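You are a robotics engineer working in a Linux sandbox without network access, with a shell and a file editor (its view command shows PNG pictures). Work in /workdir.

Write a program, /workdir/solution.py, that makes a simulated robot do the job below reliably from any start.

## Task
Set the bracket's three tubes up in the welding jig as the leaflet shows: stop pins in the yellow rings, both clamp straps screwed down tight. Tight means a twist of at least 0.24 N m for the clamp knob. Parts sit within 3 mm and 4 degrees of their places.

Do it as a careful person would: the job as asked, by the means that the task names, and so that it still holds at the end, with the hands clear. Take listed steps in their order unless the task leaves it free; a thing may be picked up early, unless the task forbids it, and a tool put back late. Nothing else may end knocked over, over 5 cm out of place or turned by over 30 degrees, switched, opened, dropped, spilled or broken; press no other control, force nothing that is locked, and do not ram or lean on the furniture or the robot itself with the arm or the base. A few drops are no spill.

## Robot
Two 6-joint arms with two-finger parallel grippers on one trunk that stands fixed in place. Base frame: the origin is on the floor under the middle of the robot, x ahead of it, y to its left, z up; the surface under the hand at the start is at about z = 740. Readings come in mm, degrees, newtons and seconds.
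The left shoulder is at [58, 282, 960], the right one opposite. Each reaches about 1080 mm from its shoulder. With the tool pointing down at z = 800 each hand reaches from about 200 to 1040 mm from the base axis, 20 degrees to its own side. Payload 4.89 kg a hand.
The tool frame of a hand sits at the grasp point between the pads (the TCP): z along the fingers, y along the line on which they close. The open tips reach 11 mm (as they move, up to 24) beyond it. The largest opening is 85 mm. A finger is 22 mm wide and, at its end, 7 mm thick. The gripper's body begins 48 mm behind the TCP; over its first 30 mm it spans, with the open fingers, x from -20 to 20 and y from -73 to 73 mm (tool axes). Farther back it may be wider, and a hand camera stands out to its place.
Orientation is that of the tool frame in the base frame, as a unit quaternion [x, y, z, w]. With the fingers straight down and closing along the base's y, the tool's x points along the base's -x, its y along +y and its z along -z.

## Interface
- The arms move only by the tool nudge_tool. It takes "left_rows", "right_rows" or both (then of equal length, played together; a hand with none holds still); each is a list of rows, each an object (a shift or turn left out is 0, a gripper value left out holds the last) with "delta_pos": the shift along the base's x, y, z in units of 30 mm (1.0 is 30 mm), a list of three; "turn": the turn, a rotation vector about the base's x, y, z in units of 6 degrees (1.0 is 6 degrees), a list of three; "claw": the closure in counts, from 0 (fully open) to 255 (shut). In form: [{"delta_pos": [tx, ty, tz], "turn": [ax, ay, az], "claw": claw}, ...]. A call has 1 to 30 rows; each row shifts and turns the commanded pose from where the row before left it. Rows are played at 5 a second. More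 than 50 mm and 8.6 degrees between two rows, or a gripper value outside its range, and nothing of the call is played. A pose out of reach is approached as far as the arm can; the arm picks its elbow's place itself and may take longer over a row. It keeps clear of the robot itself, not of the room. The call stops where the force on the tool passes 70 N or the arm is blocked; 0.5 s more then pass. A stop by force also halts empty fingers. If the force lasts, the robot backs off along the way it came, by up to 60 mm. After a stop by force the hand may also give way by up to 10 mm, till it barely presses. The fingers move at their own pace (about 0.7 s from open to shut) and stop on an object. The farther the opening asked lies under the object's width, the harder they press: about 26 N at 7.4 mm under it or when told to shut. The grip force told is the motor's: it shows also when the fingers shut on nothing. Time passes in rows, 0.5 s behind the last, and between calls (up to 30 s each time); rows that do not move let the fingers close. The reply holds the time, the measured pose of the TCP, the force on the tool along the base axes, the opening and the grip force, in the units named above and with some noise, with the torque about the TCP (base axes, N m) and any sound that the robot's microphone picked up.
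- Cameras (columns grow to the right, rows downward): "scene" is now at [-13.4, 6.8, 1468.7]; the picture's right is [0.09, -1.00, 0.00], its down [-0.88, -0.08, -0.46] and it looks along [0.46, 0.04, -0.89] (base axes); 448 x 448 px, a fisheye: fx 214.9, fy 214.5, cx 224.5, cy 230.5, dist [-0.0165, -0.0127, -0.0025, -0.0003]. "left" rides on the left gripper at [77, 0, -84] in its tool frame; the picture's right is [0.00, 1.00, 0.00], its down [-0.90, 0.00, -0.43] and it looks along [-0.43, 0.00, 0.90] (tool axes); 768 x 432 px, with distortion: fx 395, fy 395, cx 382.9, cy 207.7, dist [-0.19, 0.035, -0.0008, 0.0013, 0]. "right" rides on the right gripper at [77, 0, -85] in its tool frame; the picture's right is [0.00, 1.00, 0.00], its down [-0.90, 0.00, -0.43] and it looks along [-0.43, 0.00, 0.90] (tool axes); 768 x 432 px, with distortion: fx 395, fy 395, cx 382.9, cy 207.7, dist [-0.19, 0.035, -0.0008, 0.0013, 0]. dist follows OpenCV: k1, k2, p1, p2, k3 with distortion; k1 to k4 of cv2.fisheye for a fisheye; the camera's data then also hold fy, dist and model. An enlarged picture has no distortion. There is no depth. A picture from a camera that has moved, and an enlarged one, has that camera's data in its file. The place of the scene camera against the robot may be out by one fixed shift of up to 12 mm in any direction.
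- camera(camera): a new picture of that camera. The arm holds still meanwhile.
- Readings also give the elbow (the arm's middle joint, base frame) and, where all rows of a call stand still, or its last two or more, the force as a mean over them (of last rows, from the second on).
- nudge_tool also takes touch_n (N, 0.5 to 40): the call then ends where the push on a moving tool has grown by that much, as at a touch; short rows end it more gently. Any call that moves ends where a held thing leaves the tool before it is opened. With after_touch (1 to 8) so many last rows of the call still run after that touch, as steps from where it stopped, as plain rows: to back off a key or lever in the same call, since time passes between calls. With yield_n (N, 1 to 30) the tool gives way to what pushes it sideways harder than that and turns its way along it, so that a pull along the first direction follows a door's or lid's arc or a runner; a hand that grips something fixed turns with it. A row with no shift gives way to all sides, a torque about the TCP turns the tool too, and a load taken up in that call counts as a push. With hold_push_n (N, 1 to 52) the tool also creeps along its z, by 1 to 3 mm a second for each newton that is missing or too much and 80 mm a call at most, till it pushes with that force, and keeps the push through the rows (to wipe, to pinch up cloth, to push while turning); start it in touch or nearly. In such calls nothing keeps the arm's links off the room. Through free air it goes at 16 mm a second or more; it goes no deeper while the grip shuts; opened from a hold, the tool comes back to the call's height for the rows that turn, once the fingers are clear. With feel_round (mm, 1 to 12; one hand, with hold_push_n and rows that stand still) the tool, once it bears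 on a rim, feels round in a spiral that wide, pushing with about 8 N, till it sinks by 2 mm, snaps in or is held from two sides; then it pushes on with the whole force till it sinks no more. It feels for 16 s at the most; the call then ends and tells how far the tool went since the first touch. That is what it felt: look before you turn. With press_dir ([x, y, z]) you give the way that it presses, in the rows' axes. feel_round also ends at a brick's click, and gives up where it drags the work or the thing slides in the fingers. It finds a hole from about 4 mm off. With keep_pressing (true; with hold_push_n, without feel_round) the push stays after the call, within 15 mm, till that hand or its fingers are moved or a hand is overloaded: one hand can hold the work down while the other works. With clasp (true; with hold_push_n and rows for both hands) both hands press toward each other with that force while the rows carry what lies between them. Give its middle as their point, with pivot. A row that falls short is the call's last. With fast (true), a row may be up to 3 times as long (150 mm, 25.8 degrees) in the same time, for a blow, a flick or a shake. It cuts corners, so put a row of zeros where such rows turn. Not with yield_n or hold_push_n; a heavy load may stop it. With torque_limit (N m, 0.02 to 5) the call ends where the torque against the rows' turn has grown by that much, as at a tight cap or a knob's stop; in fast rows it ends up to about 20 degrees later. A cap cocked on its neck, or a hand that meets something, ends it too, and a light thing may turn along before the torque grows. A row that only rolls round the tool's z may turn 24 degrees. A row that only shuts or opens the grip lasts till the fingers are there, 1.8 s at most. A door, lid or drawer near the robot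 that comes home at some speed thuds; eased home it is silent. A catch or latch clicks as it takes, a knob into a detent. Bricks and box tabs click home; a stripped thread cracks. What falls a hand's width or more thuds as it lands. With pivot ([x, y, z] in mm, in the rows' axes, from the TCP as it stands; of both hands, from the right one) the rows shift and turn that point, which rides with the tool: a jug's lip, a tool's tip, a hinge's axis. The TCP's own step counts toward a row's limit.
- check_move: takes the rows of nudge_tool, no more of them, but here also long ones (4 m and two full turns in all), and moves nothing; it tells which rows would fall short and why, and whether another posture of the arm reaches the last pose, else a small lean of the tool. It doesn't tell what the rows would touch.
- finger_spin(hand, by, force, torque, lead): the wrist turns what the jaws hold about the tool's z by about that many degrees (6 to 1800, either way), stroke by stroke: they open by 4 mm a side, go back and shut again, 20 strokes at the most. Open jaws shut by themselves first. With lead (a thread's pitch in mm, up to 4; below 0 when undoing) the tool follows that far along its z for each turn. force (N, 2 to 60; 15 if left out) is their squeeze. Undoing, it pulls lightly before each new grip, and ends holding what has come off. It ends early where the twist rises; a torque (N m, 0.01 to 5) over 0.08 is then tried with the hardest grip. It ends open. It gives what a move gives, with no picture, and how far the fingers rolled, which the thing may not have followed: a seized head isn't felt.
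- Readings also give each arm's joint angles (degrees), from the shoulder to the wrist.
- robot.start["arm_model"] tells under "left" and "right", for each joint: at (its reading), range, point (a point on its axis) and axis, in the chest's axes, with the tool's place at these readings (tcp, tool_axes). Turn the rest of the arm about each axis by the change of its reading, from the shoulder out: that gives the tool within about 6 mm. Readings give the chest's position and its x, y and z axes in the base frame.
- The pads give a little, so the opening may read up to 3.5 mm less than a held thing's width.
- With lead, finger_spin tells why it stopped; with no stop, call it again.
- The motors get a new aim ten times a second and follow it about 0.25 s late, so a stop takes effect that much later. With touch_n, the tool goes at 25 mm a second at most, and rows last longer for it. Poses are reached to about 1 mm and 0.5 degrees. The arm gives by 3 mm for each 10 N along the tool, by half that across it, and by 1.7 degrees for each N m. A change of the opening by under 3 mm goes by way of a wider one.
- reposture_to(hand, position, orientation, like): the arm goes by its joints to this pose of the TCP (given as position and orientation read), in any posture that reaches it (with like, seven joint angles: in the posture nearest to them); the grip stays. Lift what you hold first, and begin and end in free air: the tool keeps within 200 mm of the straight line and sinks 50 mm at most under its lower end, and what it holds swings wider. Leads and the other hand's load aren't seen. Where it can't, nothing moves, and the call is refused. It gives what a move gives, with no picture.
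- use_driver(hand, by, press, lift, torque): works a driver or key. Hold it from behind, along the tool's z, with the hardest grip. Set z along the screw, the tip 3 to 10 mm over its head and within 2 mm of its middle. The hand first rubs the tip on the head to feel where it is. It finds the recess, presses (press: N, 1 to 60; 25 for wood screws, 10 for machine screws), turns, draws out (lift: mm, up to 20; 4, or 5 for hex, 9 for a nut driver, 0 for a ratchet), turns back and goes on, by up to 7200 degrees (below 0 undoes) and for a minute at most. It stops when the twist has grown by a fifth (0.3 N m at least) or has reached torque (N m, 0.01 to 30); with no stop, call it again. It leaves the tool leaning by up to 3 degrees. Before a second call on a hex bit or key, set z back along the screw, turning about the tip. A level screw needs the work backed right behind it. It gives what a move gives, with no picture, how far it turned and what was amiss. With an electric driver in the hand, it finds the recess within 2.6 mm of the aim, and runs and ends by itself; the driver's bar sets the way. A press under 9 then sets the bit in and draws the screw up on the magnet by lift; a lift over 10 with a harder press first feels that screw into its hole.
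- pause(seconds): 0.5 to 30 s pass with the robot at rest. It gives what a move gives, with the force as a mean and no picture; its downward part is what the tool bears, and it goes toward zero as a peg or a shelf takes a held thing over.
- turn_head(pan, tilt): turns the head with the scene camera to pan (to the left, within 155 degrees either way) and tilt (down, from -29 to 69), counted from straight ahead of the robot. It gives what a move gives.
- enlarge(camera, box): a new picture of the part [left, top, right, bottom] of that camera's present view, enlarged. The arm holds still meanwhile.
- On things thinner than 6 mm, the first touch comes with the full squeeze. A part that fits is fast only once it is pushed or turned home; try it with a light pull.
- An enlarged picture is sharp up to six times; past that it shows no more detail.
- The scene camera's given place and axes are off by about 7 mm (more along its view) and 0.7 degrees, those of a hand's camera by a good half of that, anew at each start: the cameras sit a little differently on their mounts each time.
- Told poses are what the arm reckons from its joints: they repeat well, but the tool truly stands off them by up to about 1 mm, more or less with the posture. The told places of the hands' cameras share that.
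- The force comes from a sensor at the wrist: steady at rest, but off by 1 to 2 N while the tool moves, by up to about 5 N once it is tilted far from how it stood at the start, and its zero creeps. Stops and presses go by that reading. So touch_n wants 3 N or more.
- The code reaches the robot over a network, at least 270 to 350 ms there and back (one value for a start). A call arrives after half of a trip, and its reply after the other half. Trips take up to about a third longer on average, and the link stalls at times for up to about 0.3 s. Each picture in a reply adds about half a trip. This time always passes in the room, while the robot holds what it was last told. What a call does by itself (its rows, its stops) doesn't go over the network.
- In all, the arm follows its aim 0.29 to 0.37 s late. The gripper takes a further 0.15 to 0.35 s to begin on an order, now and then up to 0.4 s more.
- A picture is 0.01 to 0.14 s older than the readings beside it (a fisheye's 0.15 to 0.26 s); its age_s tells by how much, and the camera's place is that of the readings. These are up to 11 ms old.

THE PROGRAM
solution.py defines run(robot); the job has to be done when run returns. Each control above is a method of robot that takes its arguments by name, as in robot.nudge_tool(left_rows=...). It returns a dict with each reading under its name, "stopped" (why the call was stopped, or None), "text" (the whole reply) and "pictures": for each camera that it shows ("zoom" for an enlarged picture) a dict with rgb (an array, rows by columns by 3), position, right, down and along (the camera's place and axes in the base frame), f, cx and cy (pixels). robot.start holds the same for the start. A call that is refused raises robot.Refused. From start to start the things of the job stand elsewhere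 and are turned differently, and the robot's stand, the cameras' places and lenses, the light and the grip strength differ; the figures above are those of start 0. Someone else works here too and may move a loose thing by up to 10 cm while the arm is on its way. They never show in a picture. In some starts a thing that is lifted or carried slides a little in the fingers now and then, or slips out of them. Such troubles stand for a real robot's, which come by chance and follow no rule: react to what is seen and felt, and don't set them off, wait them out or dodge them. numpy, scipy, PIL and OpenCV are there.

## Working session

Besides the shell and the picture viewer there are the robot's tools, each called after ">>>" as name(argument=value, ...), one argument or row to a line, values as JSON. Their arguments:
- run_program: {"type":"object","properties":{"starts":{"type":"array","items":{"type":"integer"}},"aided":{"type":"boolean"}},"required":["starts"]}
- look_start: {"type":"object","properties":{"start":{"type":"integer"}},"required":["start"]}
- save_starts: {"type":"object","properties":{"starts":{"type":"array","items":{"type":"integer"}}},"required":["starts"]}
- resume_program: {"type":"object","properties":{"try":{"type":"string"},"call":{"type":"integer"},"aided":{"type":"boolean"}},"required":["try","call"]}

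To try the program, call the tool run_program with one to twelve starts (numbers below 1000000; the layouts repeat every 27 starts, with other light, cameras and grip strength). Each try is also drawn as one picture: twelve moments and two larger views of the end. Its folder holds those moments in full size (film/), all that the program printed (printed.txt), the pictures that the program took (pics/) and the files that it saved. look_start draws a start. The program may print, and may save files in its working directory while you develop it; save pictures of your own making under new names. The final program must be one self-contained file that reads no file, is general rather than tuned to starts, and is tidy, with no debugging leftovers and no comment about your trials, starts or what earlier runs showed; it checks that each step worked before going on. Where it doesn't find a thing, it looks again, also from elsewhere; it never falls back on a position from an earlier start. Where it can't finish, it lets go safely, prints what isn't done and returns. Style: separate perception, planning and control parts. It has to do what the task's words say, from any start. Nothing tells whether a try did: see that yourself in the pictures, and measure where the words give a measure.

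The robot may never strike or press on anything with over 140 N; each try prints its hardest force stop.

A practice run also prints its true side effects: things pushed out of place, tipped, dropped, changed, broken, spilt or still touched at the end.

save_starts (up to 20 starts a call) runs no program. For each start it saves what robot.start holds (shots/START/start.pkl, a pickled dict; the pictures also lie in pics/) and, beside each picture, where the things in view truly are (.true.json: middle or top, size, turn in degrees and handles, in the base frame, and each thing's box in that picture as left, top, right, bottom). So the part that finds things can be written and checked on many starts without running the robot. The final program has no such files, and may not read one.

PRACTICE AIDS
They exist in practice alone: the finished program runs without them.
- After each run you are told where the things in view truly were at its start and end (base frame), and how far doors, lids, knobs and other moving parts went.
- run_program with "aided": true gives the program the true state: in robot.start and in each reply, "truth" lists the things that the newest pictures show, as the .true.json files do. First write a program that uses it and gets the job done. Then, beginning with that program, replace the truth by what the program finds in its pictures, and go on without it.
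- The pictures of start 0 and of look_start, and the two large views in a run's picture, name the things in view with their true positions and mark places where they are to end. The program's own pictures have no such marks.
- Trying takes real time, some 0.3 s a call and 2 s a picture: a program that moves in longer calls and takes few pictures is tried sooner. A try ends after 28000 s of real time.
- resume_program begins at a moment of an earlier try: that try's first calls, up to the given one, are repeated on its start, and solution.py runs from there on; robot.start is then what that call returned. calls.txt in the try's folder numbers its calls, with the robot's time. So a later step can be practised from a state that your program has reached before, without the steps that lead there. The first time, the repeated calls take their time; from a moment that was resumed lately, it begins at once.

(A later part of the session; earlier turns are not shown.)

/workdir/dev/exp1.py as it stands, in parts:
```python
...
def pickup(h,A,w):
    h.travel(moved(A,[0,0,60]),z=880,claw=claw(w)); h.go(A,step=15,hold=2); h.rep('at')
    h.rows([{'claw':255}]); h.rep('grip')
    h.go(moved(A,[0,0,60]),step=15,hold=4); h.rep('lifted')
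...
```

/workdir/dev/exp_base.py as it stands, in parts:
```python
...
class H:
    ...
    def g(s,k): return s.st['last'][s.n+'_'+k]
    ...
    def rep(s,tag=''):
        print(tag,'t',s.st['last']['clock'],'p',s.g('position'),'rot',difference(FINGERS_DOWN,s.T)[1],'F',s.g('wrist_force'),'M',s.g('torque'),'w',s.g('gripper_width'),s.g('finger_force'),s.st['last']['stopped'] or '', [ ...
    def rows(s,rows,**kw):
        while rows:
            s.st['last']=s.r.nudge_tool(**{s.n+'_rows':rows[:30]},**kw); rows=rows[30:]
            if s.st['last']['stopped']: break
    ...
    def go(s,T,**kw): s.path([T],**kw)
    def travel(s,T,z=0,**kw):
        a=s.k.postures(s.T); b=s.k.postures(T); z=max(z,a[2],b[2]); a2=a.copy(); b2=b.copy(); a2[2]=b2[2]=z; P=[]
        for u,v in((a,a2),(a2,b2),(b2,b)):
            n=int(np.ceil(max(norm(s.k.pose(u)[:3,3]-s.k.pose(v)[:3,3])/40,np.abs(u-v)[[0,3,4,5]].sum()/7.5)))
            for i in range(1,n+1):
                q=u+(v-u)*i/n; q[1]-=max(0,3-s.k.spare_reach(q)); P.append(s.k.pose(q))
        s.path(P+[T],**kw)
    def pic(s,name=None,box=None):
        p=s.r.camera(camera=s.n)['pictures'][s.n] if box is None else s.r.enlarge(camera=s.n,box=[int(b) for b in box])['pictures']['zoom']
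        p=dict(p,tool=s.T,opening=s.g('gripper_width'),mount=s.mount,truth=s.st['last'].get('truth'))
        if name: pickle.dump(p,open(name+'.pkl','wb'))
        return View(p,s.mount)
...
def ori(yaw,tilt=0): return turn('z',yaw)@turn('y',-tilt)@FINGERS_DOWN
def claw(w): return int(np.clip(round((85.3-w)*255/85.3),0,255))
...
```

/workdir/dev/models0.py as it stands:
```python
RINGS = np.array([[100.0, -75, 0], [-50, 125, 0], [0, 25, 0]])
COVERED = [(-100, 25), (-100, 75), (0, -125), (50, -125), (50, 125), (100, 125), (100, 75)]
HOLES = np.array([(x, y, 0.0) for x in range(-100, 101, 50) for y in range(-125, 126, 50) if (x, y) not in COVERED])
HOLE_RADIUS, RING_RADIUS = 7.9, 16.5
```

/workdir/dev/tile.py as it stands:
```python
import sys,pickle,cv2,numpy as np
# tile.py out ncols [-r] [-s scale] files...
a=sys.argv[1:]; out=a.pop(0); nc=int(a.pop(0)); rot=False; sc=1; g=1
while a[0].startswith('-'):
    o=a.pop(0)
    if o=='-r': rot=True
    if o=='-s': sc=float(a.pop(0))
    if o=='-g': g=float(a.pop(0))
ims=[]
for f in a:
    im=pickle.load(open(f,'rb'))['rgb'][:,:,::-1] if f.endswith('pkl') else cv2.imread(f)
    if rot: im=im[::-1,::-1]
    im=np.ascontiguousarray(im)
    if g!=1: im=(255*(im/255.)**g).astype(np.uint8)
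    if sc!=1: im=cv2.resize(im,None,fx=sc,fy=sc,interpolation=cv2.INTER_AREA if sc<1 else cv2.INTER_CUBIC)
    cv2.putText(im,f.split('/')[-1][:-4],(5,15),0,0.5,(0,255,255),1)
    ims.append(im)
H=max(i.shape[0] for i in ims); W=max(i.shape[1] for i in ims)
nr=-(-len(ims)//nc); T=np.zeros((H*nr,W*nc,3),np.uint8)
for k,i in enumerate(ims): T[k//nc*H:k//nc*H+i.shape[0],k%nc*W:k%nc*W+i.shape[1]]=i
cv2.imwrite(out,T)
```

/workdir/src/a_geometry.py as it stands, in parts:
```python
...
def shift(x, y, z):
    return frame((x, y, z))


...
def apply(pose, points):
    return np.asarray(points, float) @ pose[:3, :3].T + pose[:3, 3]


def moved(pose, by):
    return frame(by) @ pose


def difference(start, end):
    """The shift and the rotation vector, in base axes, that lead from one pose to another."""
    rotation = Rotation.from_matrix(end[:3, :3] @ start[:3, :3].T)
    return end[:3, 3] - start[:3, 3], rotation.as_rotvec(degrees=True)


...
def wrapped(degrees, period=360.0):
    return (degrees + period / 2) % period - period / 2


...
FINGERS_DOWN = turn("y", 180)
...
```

>>> run_program(
  starts=[1],
  aided=true,
)

```text
start 1: the program ran to its end; ended at 260 s after 109 calls; force stops 0; side effects: none; picture: runs/009_start1/film.png
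truly, at the start (base frame, mm): long leg tube middle [721.0, 145.0, 752.0], turned -5.0 degrees; short leg tube middle [939.0, 241.0, 752.0], turned 115.0 degrees; mitred brace middle [770.0, 368.0, 752.0], turned -166.0 degrees; stop pin middle [850.0, -249.0, 764.0], turned 18.0 degrees; stop pin middle [952.0, -203.0, 764.0], turned -112.0 degrees; stop pin middle [1020.0, -452.0, 764.0], turned -172.0 degrees; clamp strap middle [757.0, -278.0, 758.0], turned -9.0 degrees; clamp strap middle [764.0, -338.0, 758.0], turned 0.0 degrees; clamp knob middle [669.0, -89.0, 752.0], turned -129.0 degrees; clamp knob middle [645.0, -341.0, 752.0], turned 98.0 degrees
truly, at the end (base frame, mm): long leg tube middle [886.0, -65.0, 768.0], turned -90.0 degrees; short leg tube middle [786.0, 49.0, 781.0], turned 0.0 degrees; mitred brace middle [829.0, -9.0, 768.0], turned -45.0 degrees; stop pin middle [913.0, -126.0, 766.0], turned 17.0 degrees; stop pin middle [763.0, 75.0, 766.0], turned -114.0 degrees; stop pin middle [777.0, -28.0, 768.0], turned -76.0 degrees; clamp strap middle [850.0, -157.0, 785.0], turned 0.0 degrees; clamp strap middle [728.0, 12.0, 788.0], turned 90.0 degrees; clamp knob middle [669.0, -89.0, 752.0], turned -129.0 degrees; clamp knob middle [645.0, -341.0, 752.0], turned 98.0 degrees; jig leaflet middle [1102.0, -169.0, 873.0], turned -95.0 degrees
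11] F [1.0, -1.3, 0.5] M [0.18, 0.11, 0.05] w 24.4 36.9  
open t 191.0 p [812.3, -25.8, 813.5] rot [  0.11 -14.82  -0.11] F [0.8, -1.5, 0.3] M [0.21, 0.13, 0.06] w 39.6 0.1  
tilt 0 0
at t 199.3 p [756.7, -276.9, 779.6] rot [-0.23 -0.23 -8.95] F [-0.1, -1.4, 0.8] M [0.19, -0.01, 0.01] w 39.6 0.1  
grip t 201.0 p [756.9, -277.2, 779.8] rot [ 0.   -0.11 -8.95] F [0.1, -1.4, -0.2] M [0.14, 0.02, 0.0] w 24.8 36.8  
lifted t 203.6 p [757.1, -278.3, 839.3] rot [ 0.11  0.23 -8.95] F [-0.2, -0.7, -1.6] M [0.1, -0.02, 0.0] w 24.8 36.8  
hover t 208.5 p [849.1, -157.0, 838.5] rot [ 0.   -0.11  0.  ] F [0.4, -0.8, -1.0] M [0.13, 0.06, 0.0] w 24.8 37.5  
down [ 850.  -156.5  806.5] t 212.7 p [850.3, -156.5, 806.9] rot [ 0.   -0.11  0.  ] F [0.3, -0.2, 1.0] M [0.01, 0.08, -0.01] w 24.8 37.0 stopped in row 13 (right hand): the force on the tool changed by as much as was asked; the commanded pose now lies on the row's line, as far along as the tool got ["stopped in row 13 (right hand): the force on the tool changed by as much as was asked; the commanded pose now lies on the row's line, as far along as the tool got"]
rest t 214.4 p [850.2, -156.5, 806.9] rot [ 0.   -0.11  0.  ] F [-0.1, 0.1, 1.2] M [-0.02, 0.09, 0.01] w 24.8 37.2  
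open t 216.0 p [850.3, -156.6, 806.9] rot [0.23 0.46 0.  ] F [0.0, 0.5, 0.5] M [-0.06, 0.02, 0.0] w 35.6 0.0  
tilt 0 0
at t 223.9 p [763.9, -337.9, 778.8] rot [-0.23 -0.11 -0.  ] F [0.9, -0.5, 0.1] M [0.06, 0.13, 0.01] w 39.6 0.0  
grip t 225.4 p [763.9, -337.9, 778.9] rot [-0.23 -0.11 -0.  ] F [1.3, 0.0, 0.4] M [0.03, 0.16, 0.01] w 25.2 36.7  
lifted t 228.2 p [763.8, -337.9, 839.4] rot [0.34 0.   0.  ] F [0.4, -0.3, -0.7] M [0.03, 0.06, 0.0] w 25.2 37.2  
hover t 234.9 p [728.0, 12.2, 838.6] rot [-0.25 -0.25 90.32] F [0.3, -0.6, -1.2] M [0.1, 0.05, 0.01] w 25.2 36.7  
down [727.5  12.  806.5] t 238.6 p [728.0, 12.3, 811.9] rot [-0.    0.38 89.84] F [1.2, -0.2, 0.9] M [0.04, 0.19, 0.01] w 24.8 37.1 stopped in row 11 (right hand): the force on the tool changed by as much as was asked; the commanded pose now lies on the row's line, as far along as the tool got ["stopped in row 11 (right hand): the force on the tool changed by as much as was asked; the commanded pose now lies on the row's line, as far along as the tool got"]
rest t 240.3 p [728.0, 12.3, 811.9] rot [-0.    0.38 89.84] F [1.2, 0.1, 0.5] M [0.01, 0.2, 0.02] w 24.8 36.7  
open t 241.9 p [728.0, 12.4, 811.9] rot [-0.    0.38 89.84] F [1.1, -0.7, 0.8] M [0.1, 0.16, 0.01] w 35.6 0.1
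```

```bash
cd /workdir; sed -e 's/stopped in row.*/TOUCH/' runs/009_start1/printed.txt | grep -v '^at\|^open' | cut -c1-170 | head -42;  cd runs/009_start1; python ../../dev/tile.py ../../dev/t1.png 2 -g 0.85 pinA_h.pkl long_h.pkl short_h.pkl brace_h.pkl strap0_h.pkl pinC_h.pkl allz.pkl all2z.pkl
```

```text
tilt 0 0
grip t 11.5 p [849.2, -248.6, 786.4] rot [-0.23 -0.23  0.34] F [0.0, -0.4, 0.0] M [0.03, 0.0, 0.01] w 24.8 36.7  
lifted t 14.0 p [850.4, -248.9, 845.6] rot [ 0.    0.23 -0.23] F [0.8, -0.8, -1.1] M [0.12, 0.11, 0.0] w 24.8 36.6  
hover t 19.0 p [912.3, -125.6, 812.8] rot [ 0.34  0.23 -0.34] F [0.1, -0.8, -0.2] M [0.11, 0.02, 0.01] w 24.8 36.8  
down [ 912.5 -125.5  788. ] t 22.7 p [912.5, -125.5, 788.5] rot [-0.   -0.23  0.23] F [0.8, -1.2, 0.2] M [0.15, 0.06, 0.01] w 24.8 37.5 TOUCH
rest t 24.4 p [912.5, -125.5, 788.5] rot [-0.   -0.23  0.23] F [0.6, -1.5, 0.4] M [0.2, 0.05, 0.02] w 24.8 36.8  
tilt 5 0
grip t 35.1 p [952.6, -203.1, 786.2] rot [-0.23 -4.93  0.34] F [0.7, -1.6, 0.4] M [0.18, 0.12, 0.01] w 24.8 36.4  
lifted t 37.6 p [951.8, -202.9, 845.3] rot [ 0.23 -5.16  0.23] F [0.3, -0.5, -1.5] M [0.08, 0.04, 0.0] w 24.8 36.8  
hover t 43.6 p [762.5, 74.8, 813.4] rot [-0.34 -5.04  0.23] F [1.1, -1.2, -1.3] M [0.18, 0.14, 0.02] w 24.8 37.3  
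down [762.5  74.5 788. ] t 46.8 p [762.8, 75.2, 793.3] rot [-0.23 -5.39  0.11] F [0.1, -1.8, -1.6] M [0.24, -0.11, 0.02] w 24.8 36.6 TOUCH
rest t 48.5 p [763.0, 74.3, 793.6] rot [-0.11 -5.16 -0.  ] F [3.1, -1.6, -2.1] M [0.18, -0.05, 0.02] w 24.8 36.5  
tilt 25 0
grip t 70.5 p [720.7, 145.2, 770.0] rot [ -1.16 -24.97  -5.09] F [1.2, -0.4, 0.5] M [0.08, 0.31, 0.1] w 25.2 36.1  
lifted t 73.3 p [721.0, 145.0, 830.0] rot [ -1.16 -24.97  -5.09] F [0.8, -0.6, -3.6] M [0.09, 0.09, 0.06] w 25.2 37.0  
hover t 80.6 p [886.4, -64.9, 825.7] rot [-19.6  -19.47 -88.37] F [0.1, -0.1, -3.3] M [0.02, 0.02, 0.01] w 25.2 36.8  
down [886.5 -65.  786. ] t 85.3 p [886.4, -65.4, 786.0] rot [-19.73 -19.6  -88.27] F [-0.5, -0.2, -1.6] M [0.1, -0.06, 0.08] w 24.8 37.4 TOUCH
rest t 87.1 p [885.8, -64.2, 786.2] rot [-19.59 -19.46 -88.21] F [0.0, -0.2, -2.3] M [0.03, -0.01, 0.02] w 24.8 36.7  
tilt 0 0
grip t 104.9 p [939.3, 240.5, 770.5] rot [ -0.14   0.   115.07] F [0.0, -0.3, 0.3] M [-0.12, 0.02, -0.03] w 24.8 36.8  
lifted t 107.4 p [939.4, 241.0, 829.5] rot [ -0.14   0.   115.07] F [0.1, -0.2, -2.7] M [0.02, 0.01, 0.0] w 24.8 36.3  
hover t 114.7 p [785.1, 48.9, 826.1] rot [-0.11 -0.11 -0.23] F [0.1, -0.1, -1.7] M [0.01, 0.02, 0.03] w 24.8 36.9  
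down [785.5  48.5 786. ] t 117.8 p [785.7, 48.1, 808.5] rot [ 0.11 -0.57 -0.11] F [0.3, 0.3, -2.5] M [-0.04, 0.05, 0.0] w 24.8 36.9 TOUCH
rest t 119.6 p [784.6, 48.5, 809.0] rot [ 0.34 -0.23 -0.11] F [0.2, -0.1, -2.1] M [0.03, 0.03, 0.02] w 24.8 36.5  
tilt 0 180
grip t 133.0 p [769.5, 367.5, 769.6] rot [-0.    0.   14.01] F [0.2, -0.4, 0.4] M [0.11, -0.07, 0.0] w 24.8 37.1  
lifted t 135.8 p [770.3, 367.8, 830.1] rot [ 0.23  0.23 14.01] F [0.4, -0.3, -1.4] M [0.04, 0.05, 0.01] w 24.8 36.7  
hover t 144.7 p [829.0, -8.5, 826.2] rot [ -0.29   0.44 134.97] F [0.0, 0.2, -1.3] M [-0.02, 0.01, 0.02] w 24.8 36.5  
down [829.5  -8.5 786. ] t 149.5 p [829.4, -9.2, 786.1] rot [ -0.15  -0.15 134.87] F [-0.5, 0.0, 4.2] M [0.23, 0.33, 0.0] w 24.8 37.1 TOUCH
rest t 151.2 p [829.5, -9.3, 786.3] rot [ -0.     0.15 134.97] F [0.1, 0.0, 0.4] M [-0.08, -0.05, 0.01] w 24.8 36.8  
tilt 15 0
grip t 175.3 p [1019.7, -452.3, 786.5] rot [ -0.23 -15.06   0.11] F [1.1, -1.4, 0.3] M [0.14, 0.13, 0.05] w 24.4 36.7  
lifted t 177.9 p [1020.1, -451.7, 845.6] rot [  0.34 -15.17   0.  ] F [-0.2, -0.4, -1.4] M [0.07, -0.02, 0.0] w 24.4 37.3  
hover t 185.6 p [812.2, -25.7, 813.4] rot [ -0.11 -15.29  -0.  ] F [0.7, -1.0, 0.5] M [0.16, 0.18, 0.04] w 24.4 36.6  
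down [812.5 -25.5 788. ] t 187.5 p [812.3, -25.8, 813.4] rot [ -0.11 -15.29  -0.11] F [1.0, -1.3, 1.0] M [0.21, 0.16, 0.06] w 24.4 36.6 TOUCH
rest t 189.3 p [812.3, -25.8, 813.4] rot [ -0.11 -15.29  -0.11] F [1.0, -1.3, 0.5] M [0.18, 0.11, 0.05] w 24.4 36.9  
tilt 0 0
grip t 201.0 p [756.9, -277.2, 779.8] rot [ 0.   -0.11 -8.95] F [0.1, -1.4, -0.2] M [0.14, 0.02, 0.0] w 24.8 36.8  
lifted t 203.6 p [757.1, -278.3, 839.3] rot [ 0.11  0.23 -8.95] F [-0.2, -0.7, -1.6] M [0.1, -0.02, 0.0] w 24.8 36.8  
hover t 208.5 p [849.1, -157.0, 838.5] rot [ 0.   -0.11  0.  ] F [0.4, -0.8, -1.0] M [0.13, 0.06, 0.0] w 24.8 37.5  
down [ 850.  -156.5  806.5] t 212.7 p [850.3, -156.5, 806.9] rot [ 0.   -0.11  0.  ] F [0.3, -0.2, 1.0] M [0.01, 0.08, -0.01] w 24.8 37.0 TOUCH
rest t 214.4 p [850.2, -156.5, 806.9] rot [ 0.   -0.11  0.  ] F [-0.1, 0.1, 1.2] M [-0.02, 0.09, 0.01] w 24.8 37.2  
```

View /workdir/dev/t1.png

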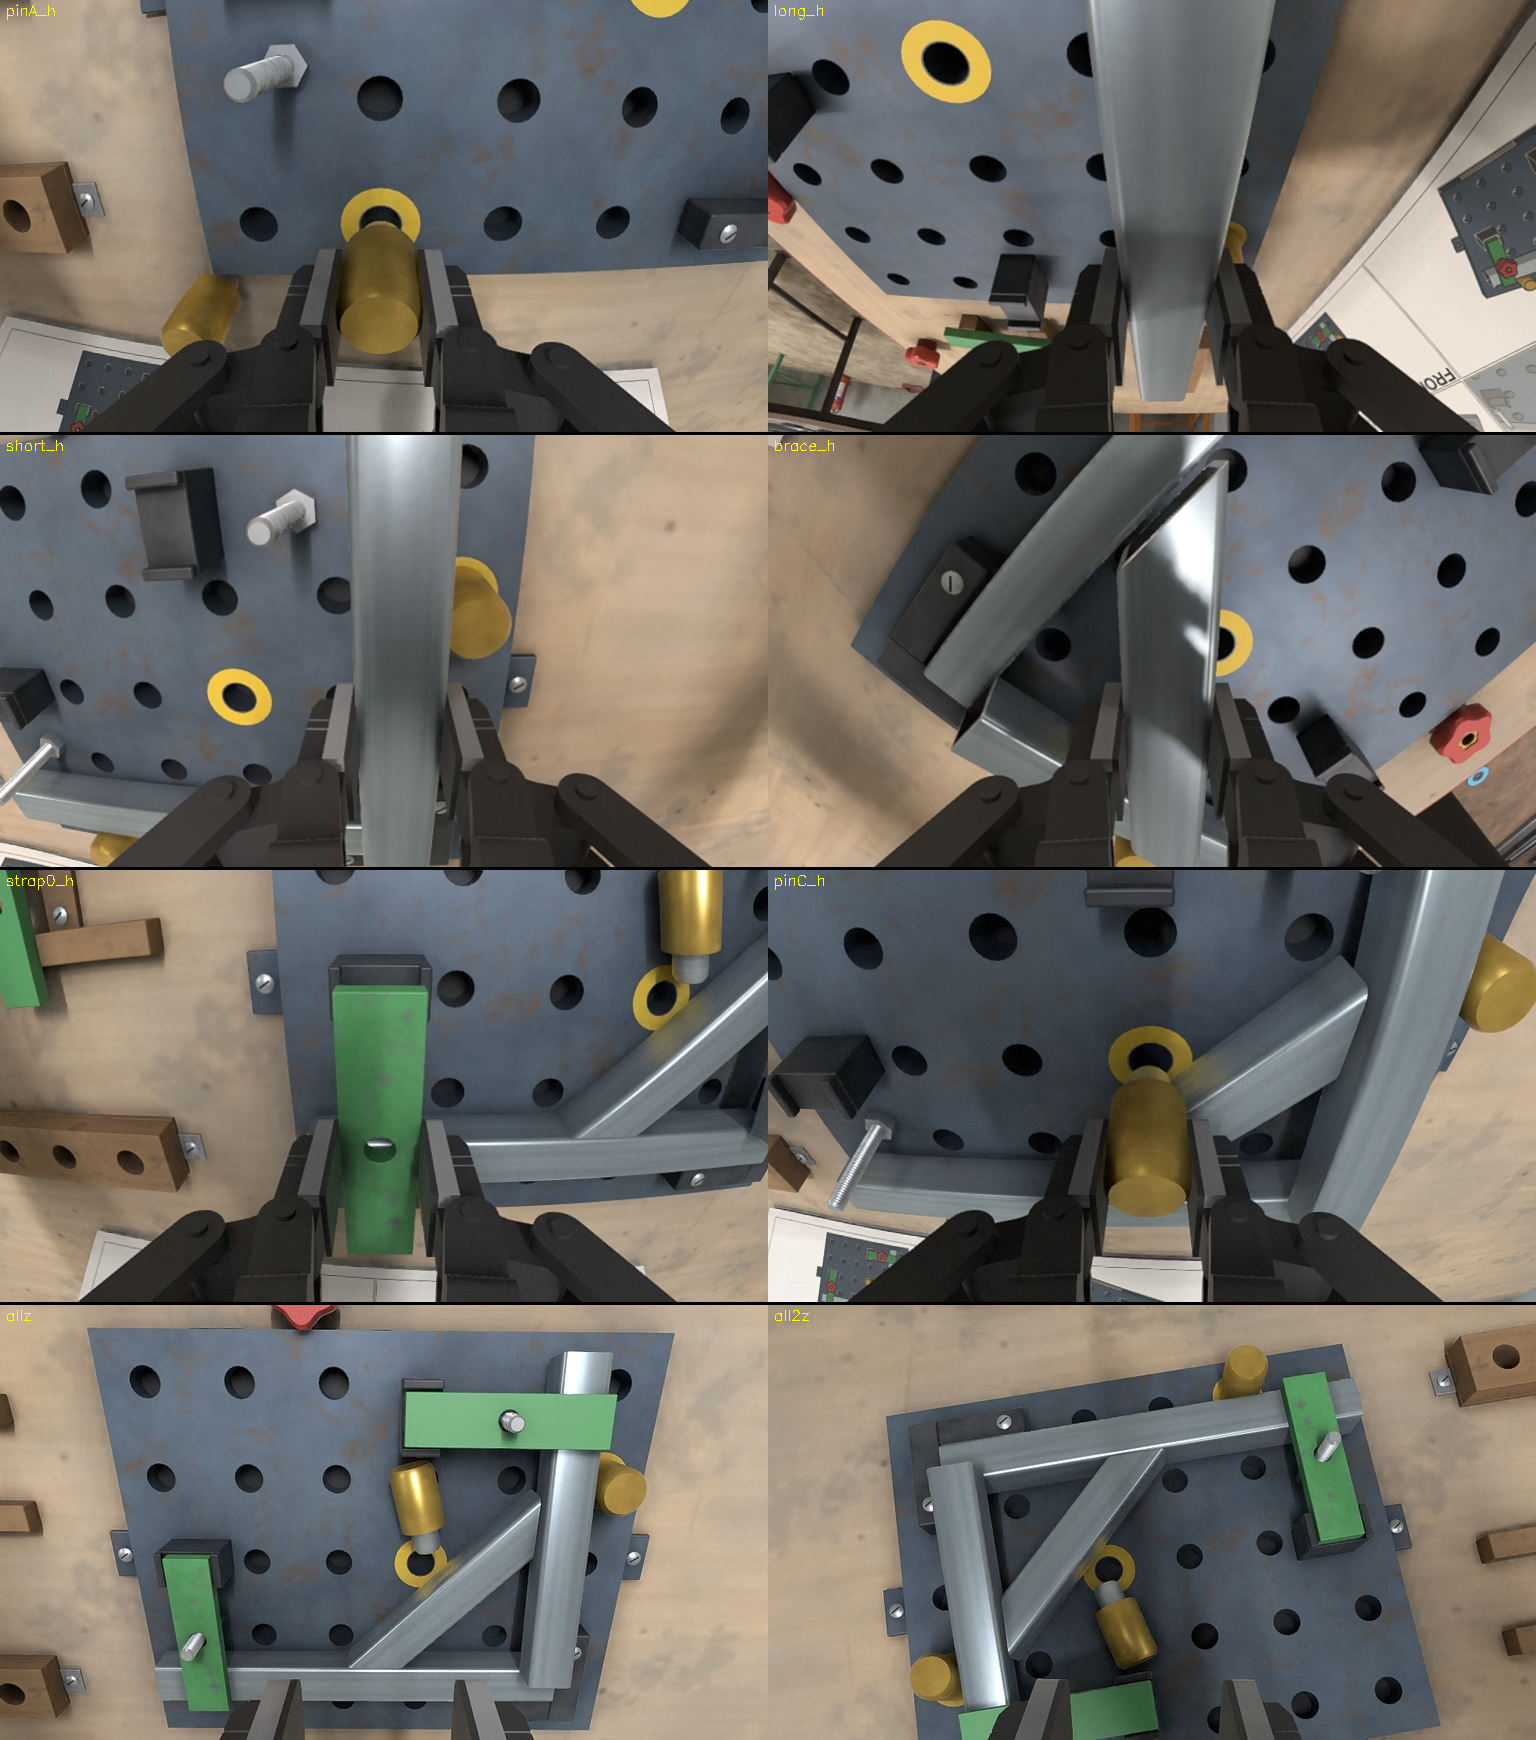

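```bash
cd /workdir; sed -i "s/s.st\['last'\]\['stopped'\] or '', \[l for l in s.st\['last'\]\['text'\].split('\\\\n') if not l.startswith((/[l[:150] for l in s.st['last']['text'].split('\\\\n') if not l.startswith((/" dev/exp_base.py; grep -n "def rep" -A1 dev/exp_base.py | cut -c1-400; sed -n '1,/^def run/p' dev/exp1.py | head -n -1 > dev/exp_help.py; cat > dev/exp2.py <<'E'
def run(robot):
    st={'last':robot.pause(seconds=0.5)}; R=H(robot,'right',st)
    J=shift(812.5,-50.5,756)
    yaw=wrapped(98-18-90,72)
    G=ori(yaw)
    A=moved(G,[645,-341,740+11+23.4])
    pickup(R,A,50); R.pic('k_in'); R.pic('k_inz',[304,250,464,340])
    S=apply(J,[37.5,-106,51.5])
    B=moved(ori(0),S+[0,0,11+23.4])
    R.travel(moved(B,[0,0,40]),z=880); R.go(moved(B,[0,0,8]),step=10,hold=3); R.rep('hover'); R.pic('k_h'); R.pic('k_hz',[284,200,484,340])
E
cat src/a_geometry.py dev/models0.py src/c_view.py dev/exp_base.py dev/exp_help.py dev/exp2.py > solution.py; tail -2 runs/009_start1/calls.txt
```

```text
12:    def rep(s,tag=''):
13-        print(tag,'t',s.st['last']['clock'],'p',s.g('position'),'rot',difference(FINGERS_DOWN,s.T)[1],'F',s.g('wrist_force'),'M',s.g('torque'),'w',s.g('gripper_width'),s.g('finger_force'),[l[:150] for l in s.st['last']['text'].split('\n') if not l.startswith(('left_','right_','chest','head','clock','right joints','left joints'))] or '')
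108 259.0 s camera
109 259.5 s enlarge
```

>>> resume_program(
  try="009_start1",
  call=109,
  aided=true,
)

```text
start 1: the program ran to its end; ended at 286 s after 12 calls; force stops 0; side effects: jig knob1 is still touched; picture: runs/010_start1/film.png
truly, at the start (base frame, mm): long leg tube middle [721.0, 145.0, 752.0], turned -5.0 degrees; short leg tube middle [939.0, 241.0, 752.0], turned 115.0 degrees; mitred brace middle [770.0, 368.0, 752.0], turned -166.0 degrees; stop pin middle [850.0, -249.0, 764.0], turned 18.0 degrees; stop pin middle [952.0, -203.0, 764.0], turned -112.0 degrees; stop pin middle [1020.0, -452.0, 764.0], turned -172.0 degrees; clamp strap middle [757.0, -278.0, 758.0], turned -9.0 degrees; clamp strap middle [764.0, -338.0, 758.0], turned 0.0 degrees; clamp knob middle [669.0, -89.0, 752.0], turned -129.0 degrees; clamp knob middle [645.0, -341.0, 752.0], turned 98.0 degrees
truly, at the end (base frame, mm): long leg tube middle [886.0, -65.0, 768.0], turned -90.0 degrees; short leg tube middle [786.0, 49.0, 781.0], turned 0.0 degrees; mitred brace middle [829.0, -9.0, 768.0], turned -45.0 degrees; stop pin middle [913.0, -126.0, 766.0], turned 17.0 degrees; stop pin middle [763.0, 75.0, 766.0], turned -114.0 degrees; stop pin middle [777.0, -28.0, 768.0], turned -76.0 degrees; clamp strap middle [850.0, -157.0, 785.0], turned 0.0 degrees; clamp strap middle [728.0, 12.0, 788.0], turned 90.0 degrees; clamp knob middle [669.0, -89.0, 752.0], turned -129.0 degrees; clamp knob middle [851.0, -156.0, 828.0], turned 108.0 degrees; jig leaflet middle [1102.0, -169.0, 873.0], turned -95.0 degrees
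at t 272.9 p [644.2, -340.8, 774.1] rot [  0.34  -0.11 -10.33] F [0.1, -0.7, 0.7] M [0.1, 0.02, 0.01] w 49.6 0.1 
grip t 275.2 p [644.2, -340.8, 774.2] rot [  0.34  -0.11 -10.33] F [0.3, -0.4, 0.8] M [0.06, 0.05, 0.01] w 34.4 37.0 
lifted t 278.0 p [645.6, -341.0, 834.4] rot [-0.23 -0.11 -9.76] F [0.6, -0.1, 0.0] M [0.03, 0.09, 0.0] w 34.4 36.7 
hover t 285.2 p [850.2, -156.3, 850.5] rot [-0.23 -0.23 -0.11] F [0.5, -1.0, 0.6] M [0.16, 0.07, 0.01] w 34.4 37.0
```

```bash
cd /workdir/runs/010_start1; python ../../dev/tile.py ../../dev/t1.png 2 -g 0.85 k_h.pkl k_hz.pkl; tail -2 calls.txt; cd ../..; cat > dev/exp2.py <<'E'
def run(robot):
    st={'last':robot.pause(seconds=0.5)}; R=H(robot,'right',st)
    def kn():
        robot_t=[t for t in st['last']['truth'] if 'knob' in t['name'] and t['centre'][2]>770]; print('   ',robot_t)
    R.go(moved(R.T,[-0.3,0,-15]),step=2,touch_n=4,hold=0); R.rep('touch'); R.rows([{}]*3); R.rep('rest'); R.pic('t0',[284,200,484,340])
    R.rows([{'turn':[0,0,2]}]*12+[{}]*2,hold_push_n=5); R.rep('back')
    for i in range(6):
        R.rows([{'turn':[0,0,-2]}]*4+[{}]*2,hold_push_n=5); R.rep('fwd'); kn()
    R.pic('t1',[284,200,484,340])
    R.go(moved(R.T,[0,0,5]),step=1,touch_n=5,hold=0); R.rep('pull'); kn()
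E
cat src/a_geometry.py dev/models0.py src/c_view.py dev/exp_base.py dev/exp_help.py dev/exp2.py > solution.py
```

```text
120 285.5 s camera
121 286.1 s enlarge
```

View /workdir/dev/t1.png

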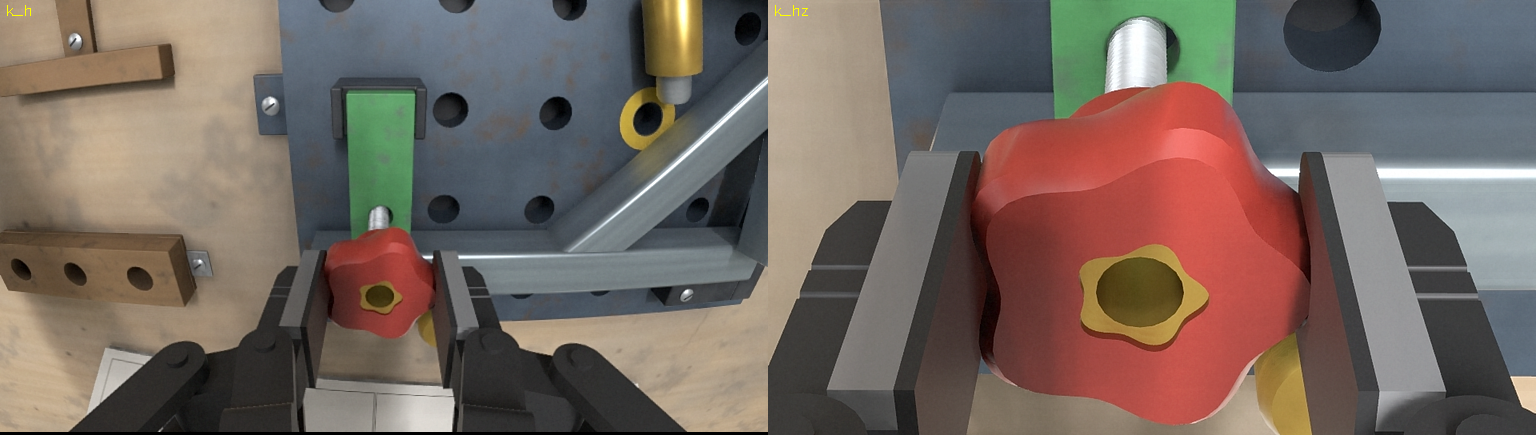

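>>> resume_program(
  try="010_start1",
  call=121,
  aided=true,
)

```text
start 1: the program ran to its end; ended at 312 s after 13 calls; force stops 0; side effects: jig knob1 is still touched; picture: runs/011_start1/film.png
truly, at the start (base frame, mm): long leg tube middle [721.0, 145.0, 752.0], turned -5.0 degrees; short leg tube middle [939.0, 241.0, 752.0], turned 115.0 degrees; mitred brace middle [770.0, 368.0, 752.0], turned -166.0 degrees; stop pin middle [850.0, -249.0, 764.0], turned 18.0 degrees; stop pin middle [952.0, -203.0, 764.0], turned -112.0 degrees; stop pin middle [1020.0, -452.0, 764.0], turned -172.0 degrees; clamp strap middle [757.0, -278.0, 758.0], turned -9.0 degrees; clamp strap middle [764.0, -338.0, 758.0], turned 0.0 degrees; clamp knob middle [669.0, -89.0, 752.0], turned -129.0 degrees; clamp knob middle [645.0, -341.0, 752.0], turned 98.0 degrees
truly, at the end (base frame, mm): long leg tube middle [886.0, -65.0, 768.0], turned -90.0 degrees; short leg tube middle [786.0, 49.0, 781.0], turned 0.0 degrees; mitred brace middle [829.0, -9.0, 768.0], turned -45.0 degrees; stop pin middle [913.0, -126.0, 766.0], turned 17.0 degrees; stop pin middle [763.0, 75.0, 766.0], turned -114.0 degrees; stop pin middle [777.0, -28.0, 768.0], turned -76.0 degrees; clamp strap middle [850.0, -157.0, 785.0], turned 0.0 degrees; clamp strap middle [728.0, 12.0, 788.0], turned 90.0 degrees; clamp knob middle [669.0, -89.0, 752.0], turned -129.0 degrees; clamp knob middle [850.0, -157.0, 807.0], turned -109.0 degrees; jig leaflet middle [1102.0, -169.0, 873.0], turned -95.0 degrees
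 290.2 p [849.8, -156.6, 839.4] rot [-0.23 -0.23 -0.11] F [1.3, -1.1, 1.1] M [0.12, 0.16, 0.0] w 34.4 36.7 ["stopped in row 8 (right hand): the force on the tool changed by as much as was asked; the commanded pose now lies on the row's line, as far along as t"]
rest t 291.7 p [849.8, -156.6, 839.2] rot [-0.23 -0.23 -0.11] F [0.6, -0.5, 0.3] M [0.05, 0.1, 0.0] w 34.4 36.8 
back t 296.0 p [849.8, -157.1, 829.5] rot [  0.45  -0.3  143.27] F [-2.6, -2.8, 4.0] M [-0.02, 0.05, -0.64] w 35.1 36.8 
fwd t 298.1 p [849.9, -157.0, 829.3] rot [ 0.13 -0.26 96.32] F [-2.5, -4.1, 5.4] M [0.14, 0.02, 0.02] w 35.1 37.3 
    [{'name': 'clamp knob', 'centre': [850.0, -157.0, 808.0], 'size': [36.0, 34.0, 24.0], 'yaw': 126.0, 'tilt': 0, 'foot_top_z': [796.0, 820.0]}]
fwd t 300.3 p [850.0, -157.0, 829.1] rot [-0.12 -0.24 48.41] F [-1.4, -3.2, 3.1] M [0.04, 0.04, 0.04] w 35.1 36.9 
    [{'name': 'clamp knob', 'centre': [850.0, -157.0, 808.0], 'size': [36.0, 34.0, 24.0], 'yaw': 79.0, 'tilt': 0, 'foot_top_z': [796.0, 820.0]}]
fwd t 302.4 p [850.2, -157.3, 828.4] rot [-0.23 -0.34  0.57] F [-1.2, -2.3, 3.3] M [-0.15, 0.11, 0.04] w 35.1 37.1 
    [{'name': 'clamp knob', 'centre': [850.0, -157.0, 808.0], 'size': [36.0, 34.0, 24.0], 'yaw': 31.0, 'tilt': 0, 'foot_top_z': [796.0, 820.0]}]
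fwd t 304.6 p [850.4, -157.7, 828.2] rot [ -0.35  -0.35 -47.54] F [-1.9, -2.9, 4.8] M [-0.08, 0.13, 0.04] w 34.4 36.7 
    [{'name': 'clamp knob', 'centre': [850.0, -157.0, 808.0], 'size': [36.0, 34.0, 24.0], 'yaw': -13.0, 'tilt': 0, 'foot_top_z': [796.0, 820.0]}]
fwd t 306.7 p [850.0, -157.8, 828.0] rot [ -0.52  -0.26 -95.51] F [-2.6, -3.0, 5.5] M [-0.07, 0.24, 0.02] w 34.4 36.7 
    [{'name': 'clamp knob', 'centre': [850.0, -157.0, 808.0], 'size': [36.0, 34.0, 24.0], 'yaw': -61.0, 'tilt': 0, 'foot_top_z': [796.0, 820.0]}]
fwd t 308.9 p [849.7, -157.1, 828.0] rot [  -0.76   -0.15 -143.53] F [-3.1, -2.7, 5.3] M [0.22, 0.26, 0.04] w 34.4 36.3 
    [{'name': 'clamp knob', 'centre': [850.0, -157.0, 807.0], 'size': [36.0, 34.0, 24.0], 'yaw': -109.0, 'tilt': 0, 'foot_top_z': [795.0, 819.0]}]
pull t 311.5 p [849.8, -157.1, 828.0] rot [  -0.91   -0.15 -143.89] F [-1.5, -4.2, 1.2] M [0.11, 0.06, -0.01] w 34.4 36.8 ["stopped in row 5 (right hand): the force on the tool changed by as much as was asked; the commanded pose now lies on the row's line, as far along as t"]
    [{'name': 'clamp knob', 'centre': [850.0, -157.0, 807.0], 'size': [36.0, 34.0, 24.0], 'yaw': -109.0, 'tilt': 0, 'foot_top_z': [795.0, 819.0]}]
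```

```bash
cd /workdir; sed -i 's/l\[:150\] for l/l[:(60 if "force on the tool changed" in l else 400)] for l/' dev/exp_base.py; cat > dev/exp2.py <<'E'
def run(robot):
    st={'last':robot.pause(seconds=0.5)}; R=H(robot,'right',st)
    def kn():
        print('   ',[(t['centre'],t['yaw']) for t in st['last']['truth'] if 'knob' in t['name'] and t['centre'][2]>770])
    for i in range(3):
        st['last']=r=robot.finger_spin(hand='right',by=1080,force=15,torque=0.4,lead=1.25); R.rep('spin'); kn(); print(r['stopped'],[k for k in r if not k.startswith(('left','right'))])
        if r['stopped']: break
    R.pic('t1',[284,200,484,340])
    R.rows([{'claw':255}]); R.rep('shut')
    for i in range(4):
        R.rows([{'turn':[0,0,-0.3]}]*10+[{}]*2,torque_limit=0.3 if i==0 else 0.1); R.rep('tq'); kn()
        R.rows([{}]*4); R.rep('  rest')
E
cat src/a_geometry.py dev/models0.py src/c_view.py dev/exp_base.py dev/exp_help.py dev/exp2.py > solution.py; tail -1 runs/011_start1/calls.txt
```

```text
134 311.5 s nudge_tool
```

>>> resume_program(
  try="011_start1",
  call=134,
  aided=true,
)

```text
start 1: the program ran to its end; ended at 484 s after 14 calls; force stops 0; side effects: jig knob1 is still touched; picture: runs/012_start1/film.png
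truly, at the start (base frame, mm): long leg tube middle [721.0, 145.0, 752.0], turned -5.0 degrees; short leg tube middle [939.0, 241.0, 752.0], turned 115.0 degrees; mitred brace middle [770.0, 368.0, 752.0], turned -166.0 degrees; stop pin middle [850.0, -249.0, 764.0], turned 18.0 degrees; stop pin middle [952.0, -203.0, 764.0], turned -112.0 degrees; stop pin middle [1020.0, -452.0, 764.0], turned -172.0 degrees; clamp strap middle [757.0, -278.0, 758.0], turned -9.0 degrees; clamp strap middle [764.0, -338.0, 758.0], turned 0.0 degrees; clamp knob middle [669.0, -89.0, 752.0], turned -129.0 degrees; clamp knob middle [645.0, -341.0, 752.0], turned 98.0 degrees
truly, at the end (base frame, mm): long leg tube middle [886.0, -65.0, 768.0], turned -90.0 degrees; short leg tube middle [786.0, 49.0, 781.0], turned 0.0 degrees; mitred brace middle [829.0, -9.0, 768.0], turned -45.0 degrees; stop pin middle [913.0, -126.0, 766.0], turned 17.0 degrees; stop pin middle [763.0, 75.0, 766.0], turned -114.0 degrees; stop pin middle [777.0, -28.0, 768.0], turned -76.0 degrees; clamp strap middle [850.0, -157.0, 785.0], turned 0.0 degrees; clamp strap middle [728.0, 12.0, 788.0], turned 90.0 degrees; clamp knob middle [669.0, -89.0, 752.0], turned -129.0 degrees; clamp knob middle [850.0, -157.0, 801.0], turned 133.0 degrees; jig leaflet middle [1102.0, -169.0, 873.0], turned -95.0 degrees
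fingers rolled', 'strokes', 'truth', 'pictures']
spin t 441.1 p [849.7, -157.0, 823.5] rot [  -0.15   -1.21 -144.25] F [0.5, -0.3, 0.2] M [0.06, 0.06, 0.02] w 51.2 0.1 ['fingers rolled: 900.0', 'strokes: 6']
    [([850.0, -157.0, 801.0], -108.0)]
None ['stopped', 'text', 'clock', 'chest position', 'chest axes', 'head pan, tilt', 'fingers rolled', 'strokes', 'truth', 'pictures']
spin t 468.5 p [849.9, -157.2, 823.1] rot [ -0.59  -0.59 -46.67] F [1.0, -0.4, 1.3] M [0.07, 0.16, 0.0] w 51.2 0.0 ['fingers rolled: 127.0', 'strokes: 3', 'stopped: the twist at the wrist rose to the torque asked for']
    [([850.0, -157.0, 801.0], 132.0)]
the twist at the wrist rose to the torque asked for ['stopped', 'text', 'clock', 'chest position', 'chest axes', 'head pan, tilt', 'fingers rolled', 'strokes', 'truth', 'pictures']
shut t 471.4 p [849.9, -157.1, 823.1] rot [ -0.59  -0.59 -46.77] F [-0.7, -1.5, 2.3] M [0.12, 0.33, -0.13] w 34.4 35.9 
tq t 472.7 p [849.8, -157.1, 823.1] rot [ -0.59  -0.59 -48.16] F [0.7, 0.0, 0.6] M [0.06, -0.08, -0.43] w 34.0 36.4 ['stopped in row 3 (right hand): the torque grew by the amount asked; the commanded pose is now the measured one']
    [([850.0, -157.0, 801.0], 132.0)]
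  rest t 474.5 p [849.8, -157.1, 823.1] rot [ -0.59  -0.59 -47.39] F [2.6, 0.5, 0.2] M [-0.25, 0.13, -0.12] w 34.4 35.7 
tq t 475.7 p [849.8, -157.1, 823.1] rot [ -0.59  -0.59 -47.8 ] F [-0.4, -1.7, 2.2] M [0.24, 0.35, -0.29] w 34.4 36.3 ['stopped in row 2 (right hand): the torque grew by the amount asked; the commanded pose is now the measured one']
    [([850.0, -157.0, 801.0], 132.0)]
  rest t 477.4 p [849.8, -157.1, 823.1] rot [ -0.59  -0.59 -47.54] F [1.4, -0.9, 0.2] M [-0.09, 0.47, -0.09] w 34.0 36.1 
tq t 478.6 p [849.7, -157.0, 823.0] rot [ -0.59  -0.59 -48.31] F [-1.4, -1.0, 1.3] M [0.3, -0.21, -0.29] w 34.4 35.9 ['stopped in row 2 (right hand): the torque grew by the amount asked; the commanded pose is now the measured one']
    [([850.0, -157.0, 801.0], 133.0)]
  rest t 480.6 p [849.7, -157.0, 823.0] rot [ -0.59  -0.59 -47.64] F [1.7, 0.0, 0.3] M [0.17, -0.26, 0.02] w 34.4 36.4 
tq t 481.7 p [849.7, -157.0, 823.0] rot [ -0.59  -0.59 -48.16] F [-1.8, -0.8, 1.8] M [0.23, 0.02, -0.23] w 34.4 36.8 ['stopped in row 2 (right hand): the torque grew by the amount asked; the commanded pose is now the measured one']
    [([850.0, -157.0, 801.0], 133.0)]
  rest t 483.5 p [849.7, -157.0, 823.0] rot [ -0.59  -0.59 -47.8 ] F [3.0, 0.2, 0.4] M [-0.09, 0.15, 0.0] w 34.4 35.9
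```

```bash
cd /workdir; cat runs/012_start1/printed.txt | head -12
```

```text
spin t 376.6 p [850.0, -157.1, 825.8] rot [   0.15    0.15 -144.  ] F [0.7, -1.4, 0.4] M [0.21, 0.09, 0.01] w 51.2 0.2 ['fingers rolled: 900.0', 'strokes: 6']
    [([850.0, -157.0, 804.0], 72.0)]
None ['stopped', 'text', 'clock', 'chest position', 'chest axes', 'head pan, tilt', 'fingers rolled', 'strokes', 'truth', 'pictures']
spin t 441.1 p [849.7, -157.0, 823.5] rot [  -0.15   -1.21 -144.25] F [0.5, -0.3, 0.2] M [0.06, 0.06, 0.02] w 51.2 0.1 ['fingers rolled: 900.0', 'strokes: 6']
    [([850.0, -157.0, 801.0], -108.0)]
None ['stopped', 'text', 'clock', 'chest position', 'chest axes', 'head pan, tilt', 'fingers rolled', 'strokes', 'truth', 'pictures']
spin t 468.5 p [849.9, -157.2, 823.1] rot [ -0.59  -0.59 -46.67] F [1.0, -0.4, 1.3] M [0.07, 0.16, 0.0] w 51.2 0.0 ['fingers rolled: 127.0', 'strokes: 3', 'stopped: the twist at the wrist rose to the torque asked for']
    [([850.0, -157.0, 801.0], 132.0)]
the twist at the wrist rose to the torque asked for ['stopped', 'text', 'clock', 'chest position', 'chest axes', 'head pan, tilt', 'fingers rolled', 'strokes', 'truth', 'pictures']
shut t 471.4 p [849.9, -157.1, 823.1] rot [ -0.59  -0.59 -46.77] F [-0.7, -1.5, 2.3] M [0.12, 0.33, -0.13] w 34.4 35.9 
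tq t 472.7 p [849.8, -157.1, 823.1] rot [ -0.59  -0.59 -48.16] F [0.7, 0.0, 0.6] M [0.06, -0.08, -0.43] w 34.0 36.4 ['stopped in row 3 (right hand): the torque grew by the amount asked; the commanded pose is now the measured one']
    [([850.0, -157.0, 801.0], 132.0)]
```

```bash
cd /workdir; cat > dev/exp2.py <<'E'
def run(robot):
    st={'last':robot.pause(seconds=0.5)}; R=H(robot,'right',st)
    def kn(tag):
        print(tag,round(difference(FINGERS_DOWN,R.T)[1][2],2),R.g('torque'),R.g('wrist_force'),R.g('gripper_width'),[(t['centre'][2],t['yaw']) for t in st['last']['truth'] if 'knob' in t['name'] and t['centre'][2]>770],st['last']['stopped'] or '',st['last'].get('sound',''))
    R.rows([{'turn':[0,0,4]}]*6+[{}]); kn('back')
    R.rows([{'claw':255}]); kn('shut')
    for i in range(24):
        a=15 if R.g('torque')[2]<0.06 and i<6 else 4 if R.g('torque')[2]<0.1 else 2
        R.rows([{'turn':[0,0,-a/12]}]*2+[{}]*4); kn(a)
        if R.g('torque')[2]>0.6: break
    R.rows([{'claw':claw(46)}]); kn('open')
    R.rows([{'claw':255}]); kn('shut')
    for i in range(5):
        R.rows([{'turn':[0,0,-0.5/12]}]*2+[{}]*4); kn(.5)
        if R.g('torque')[2]>0.6: break
    R.rows([{'claw':claw(46)}]); kn('open')
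E
cat src/a_geometry.py dev/models0.py src/c_view.py dev/exp_base.py dev/exp_help.py dev/exp2.py > solution.py; sed -n '134,140p' runs/012_start1/calls.txt
```

```text
134 311.5 s nudge_tool
135 312.9 s pause
136 376.6 s finger_spin
137 441.1 s finger_spin
138 468.5 s finger_spin
139 468.9 s enlarge
140 471.4 s nudge_tool
```

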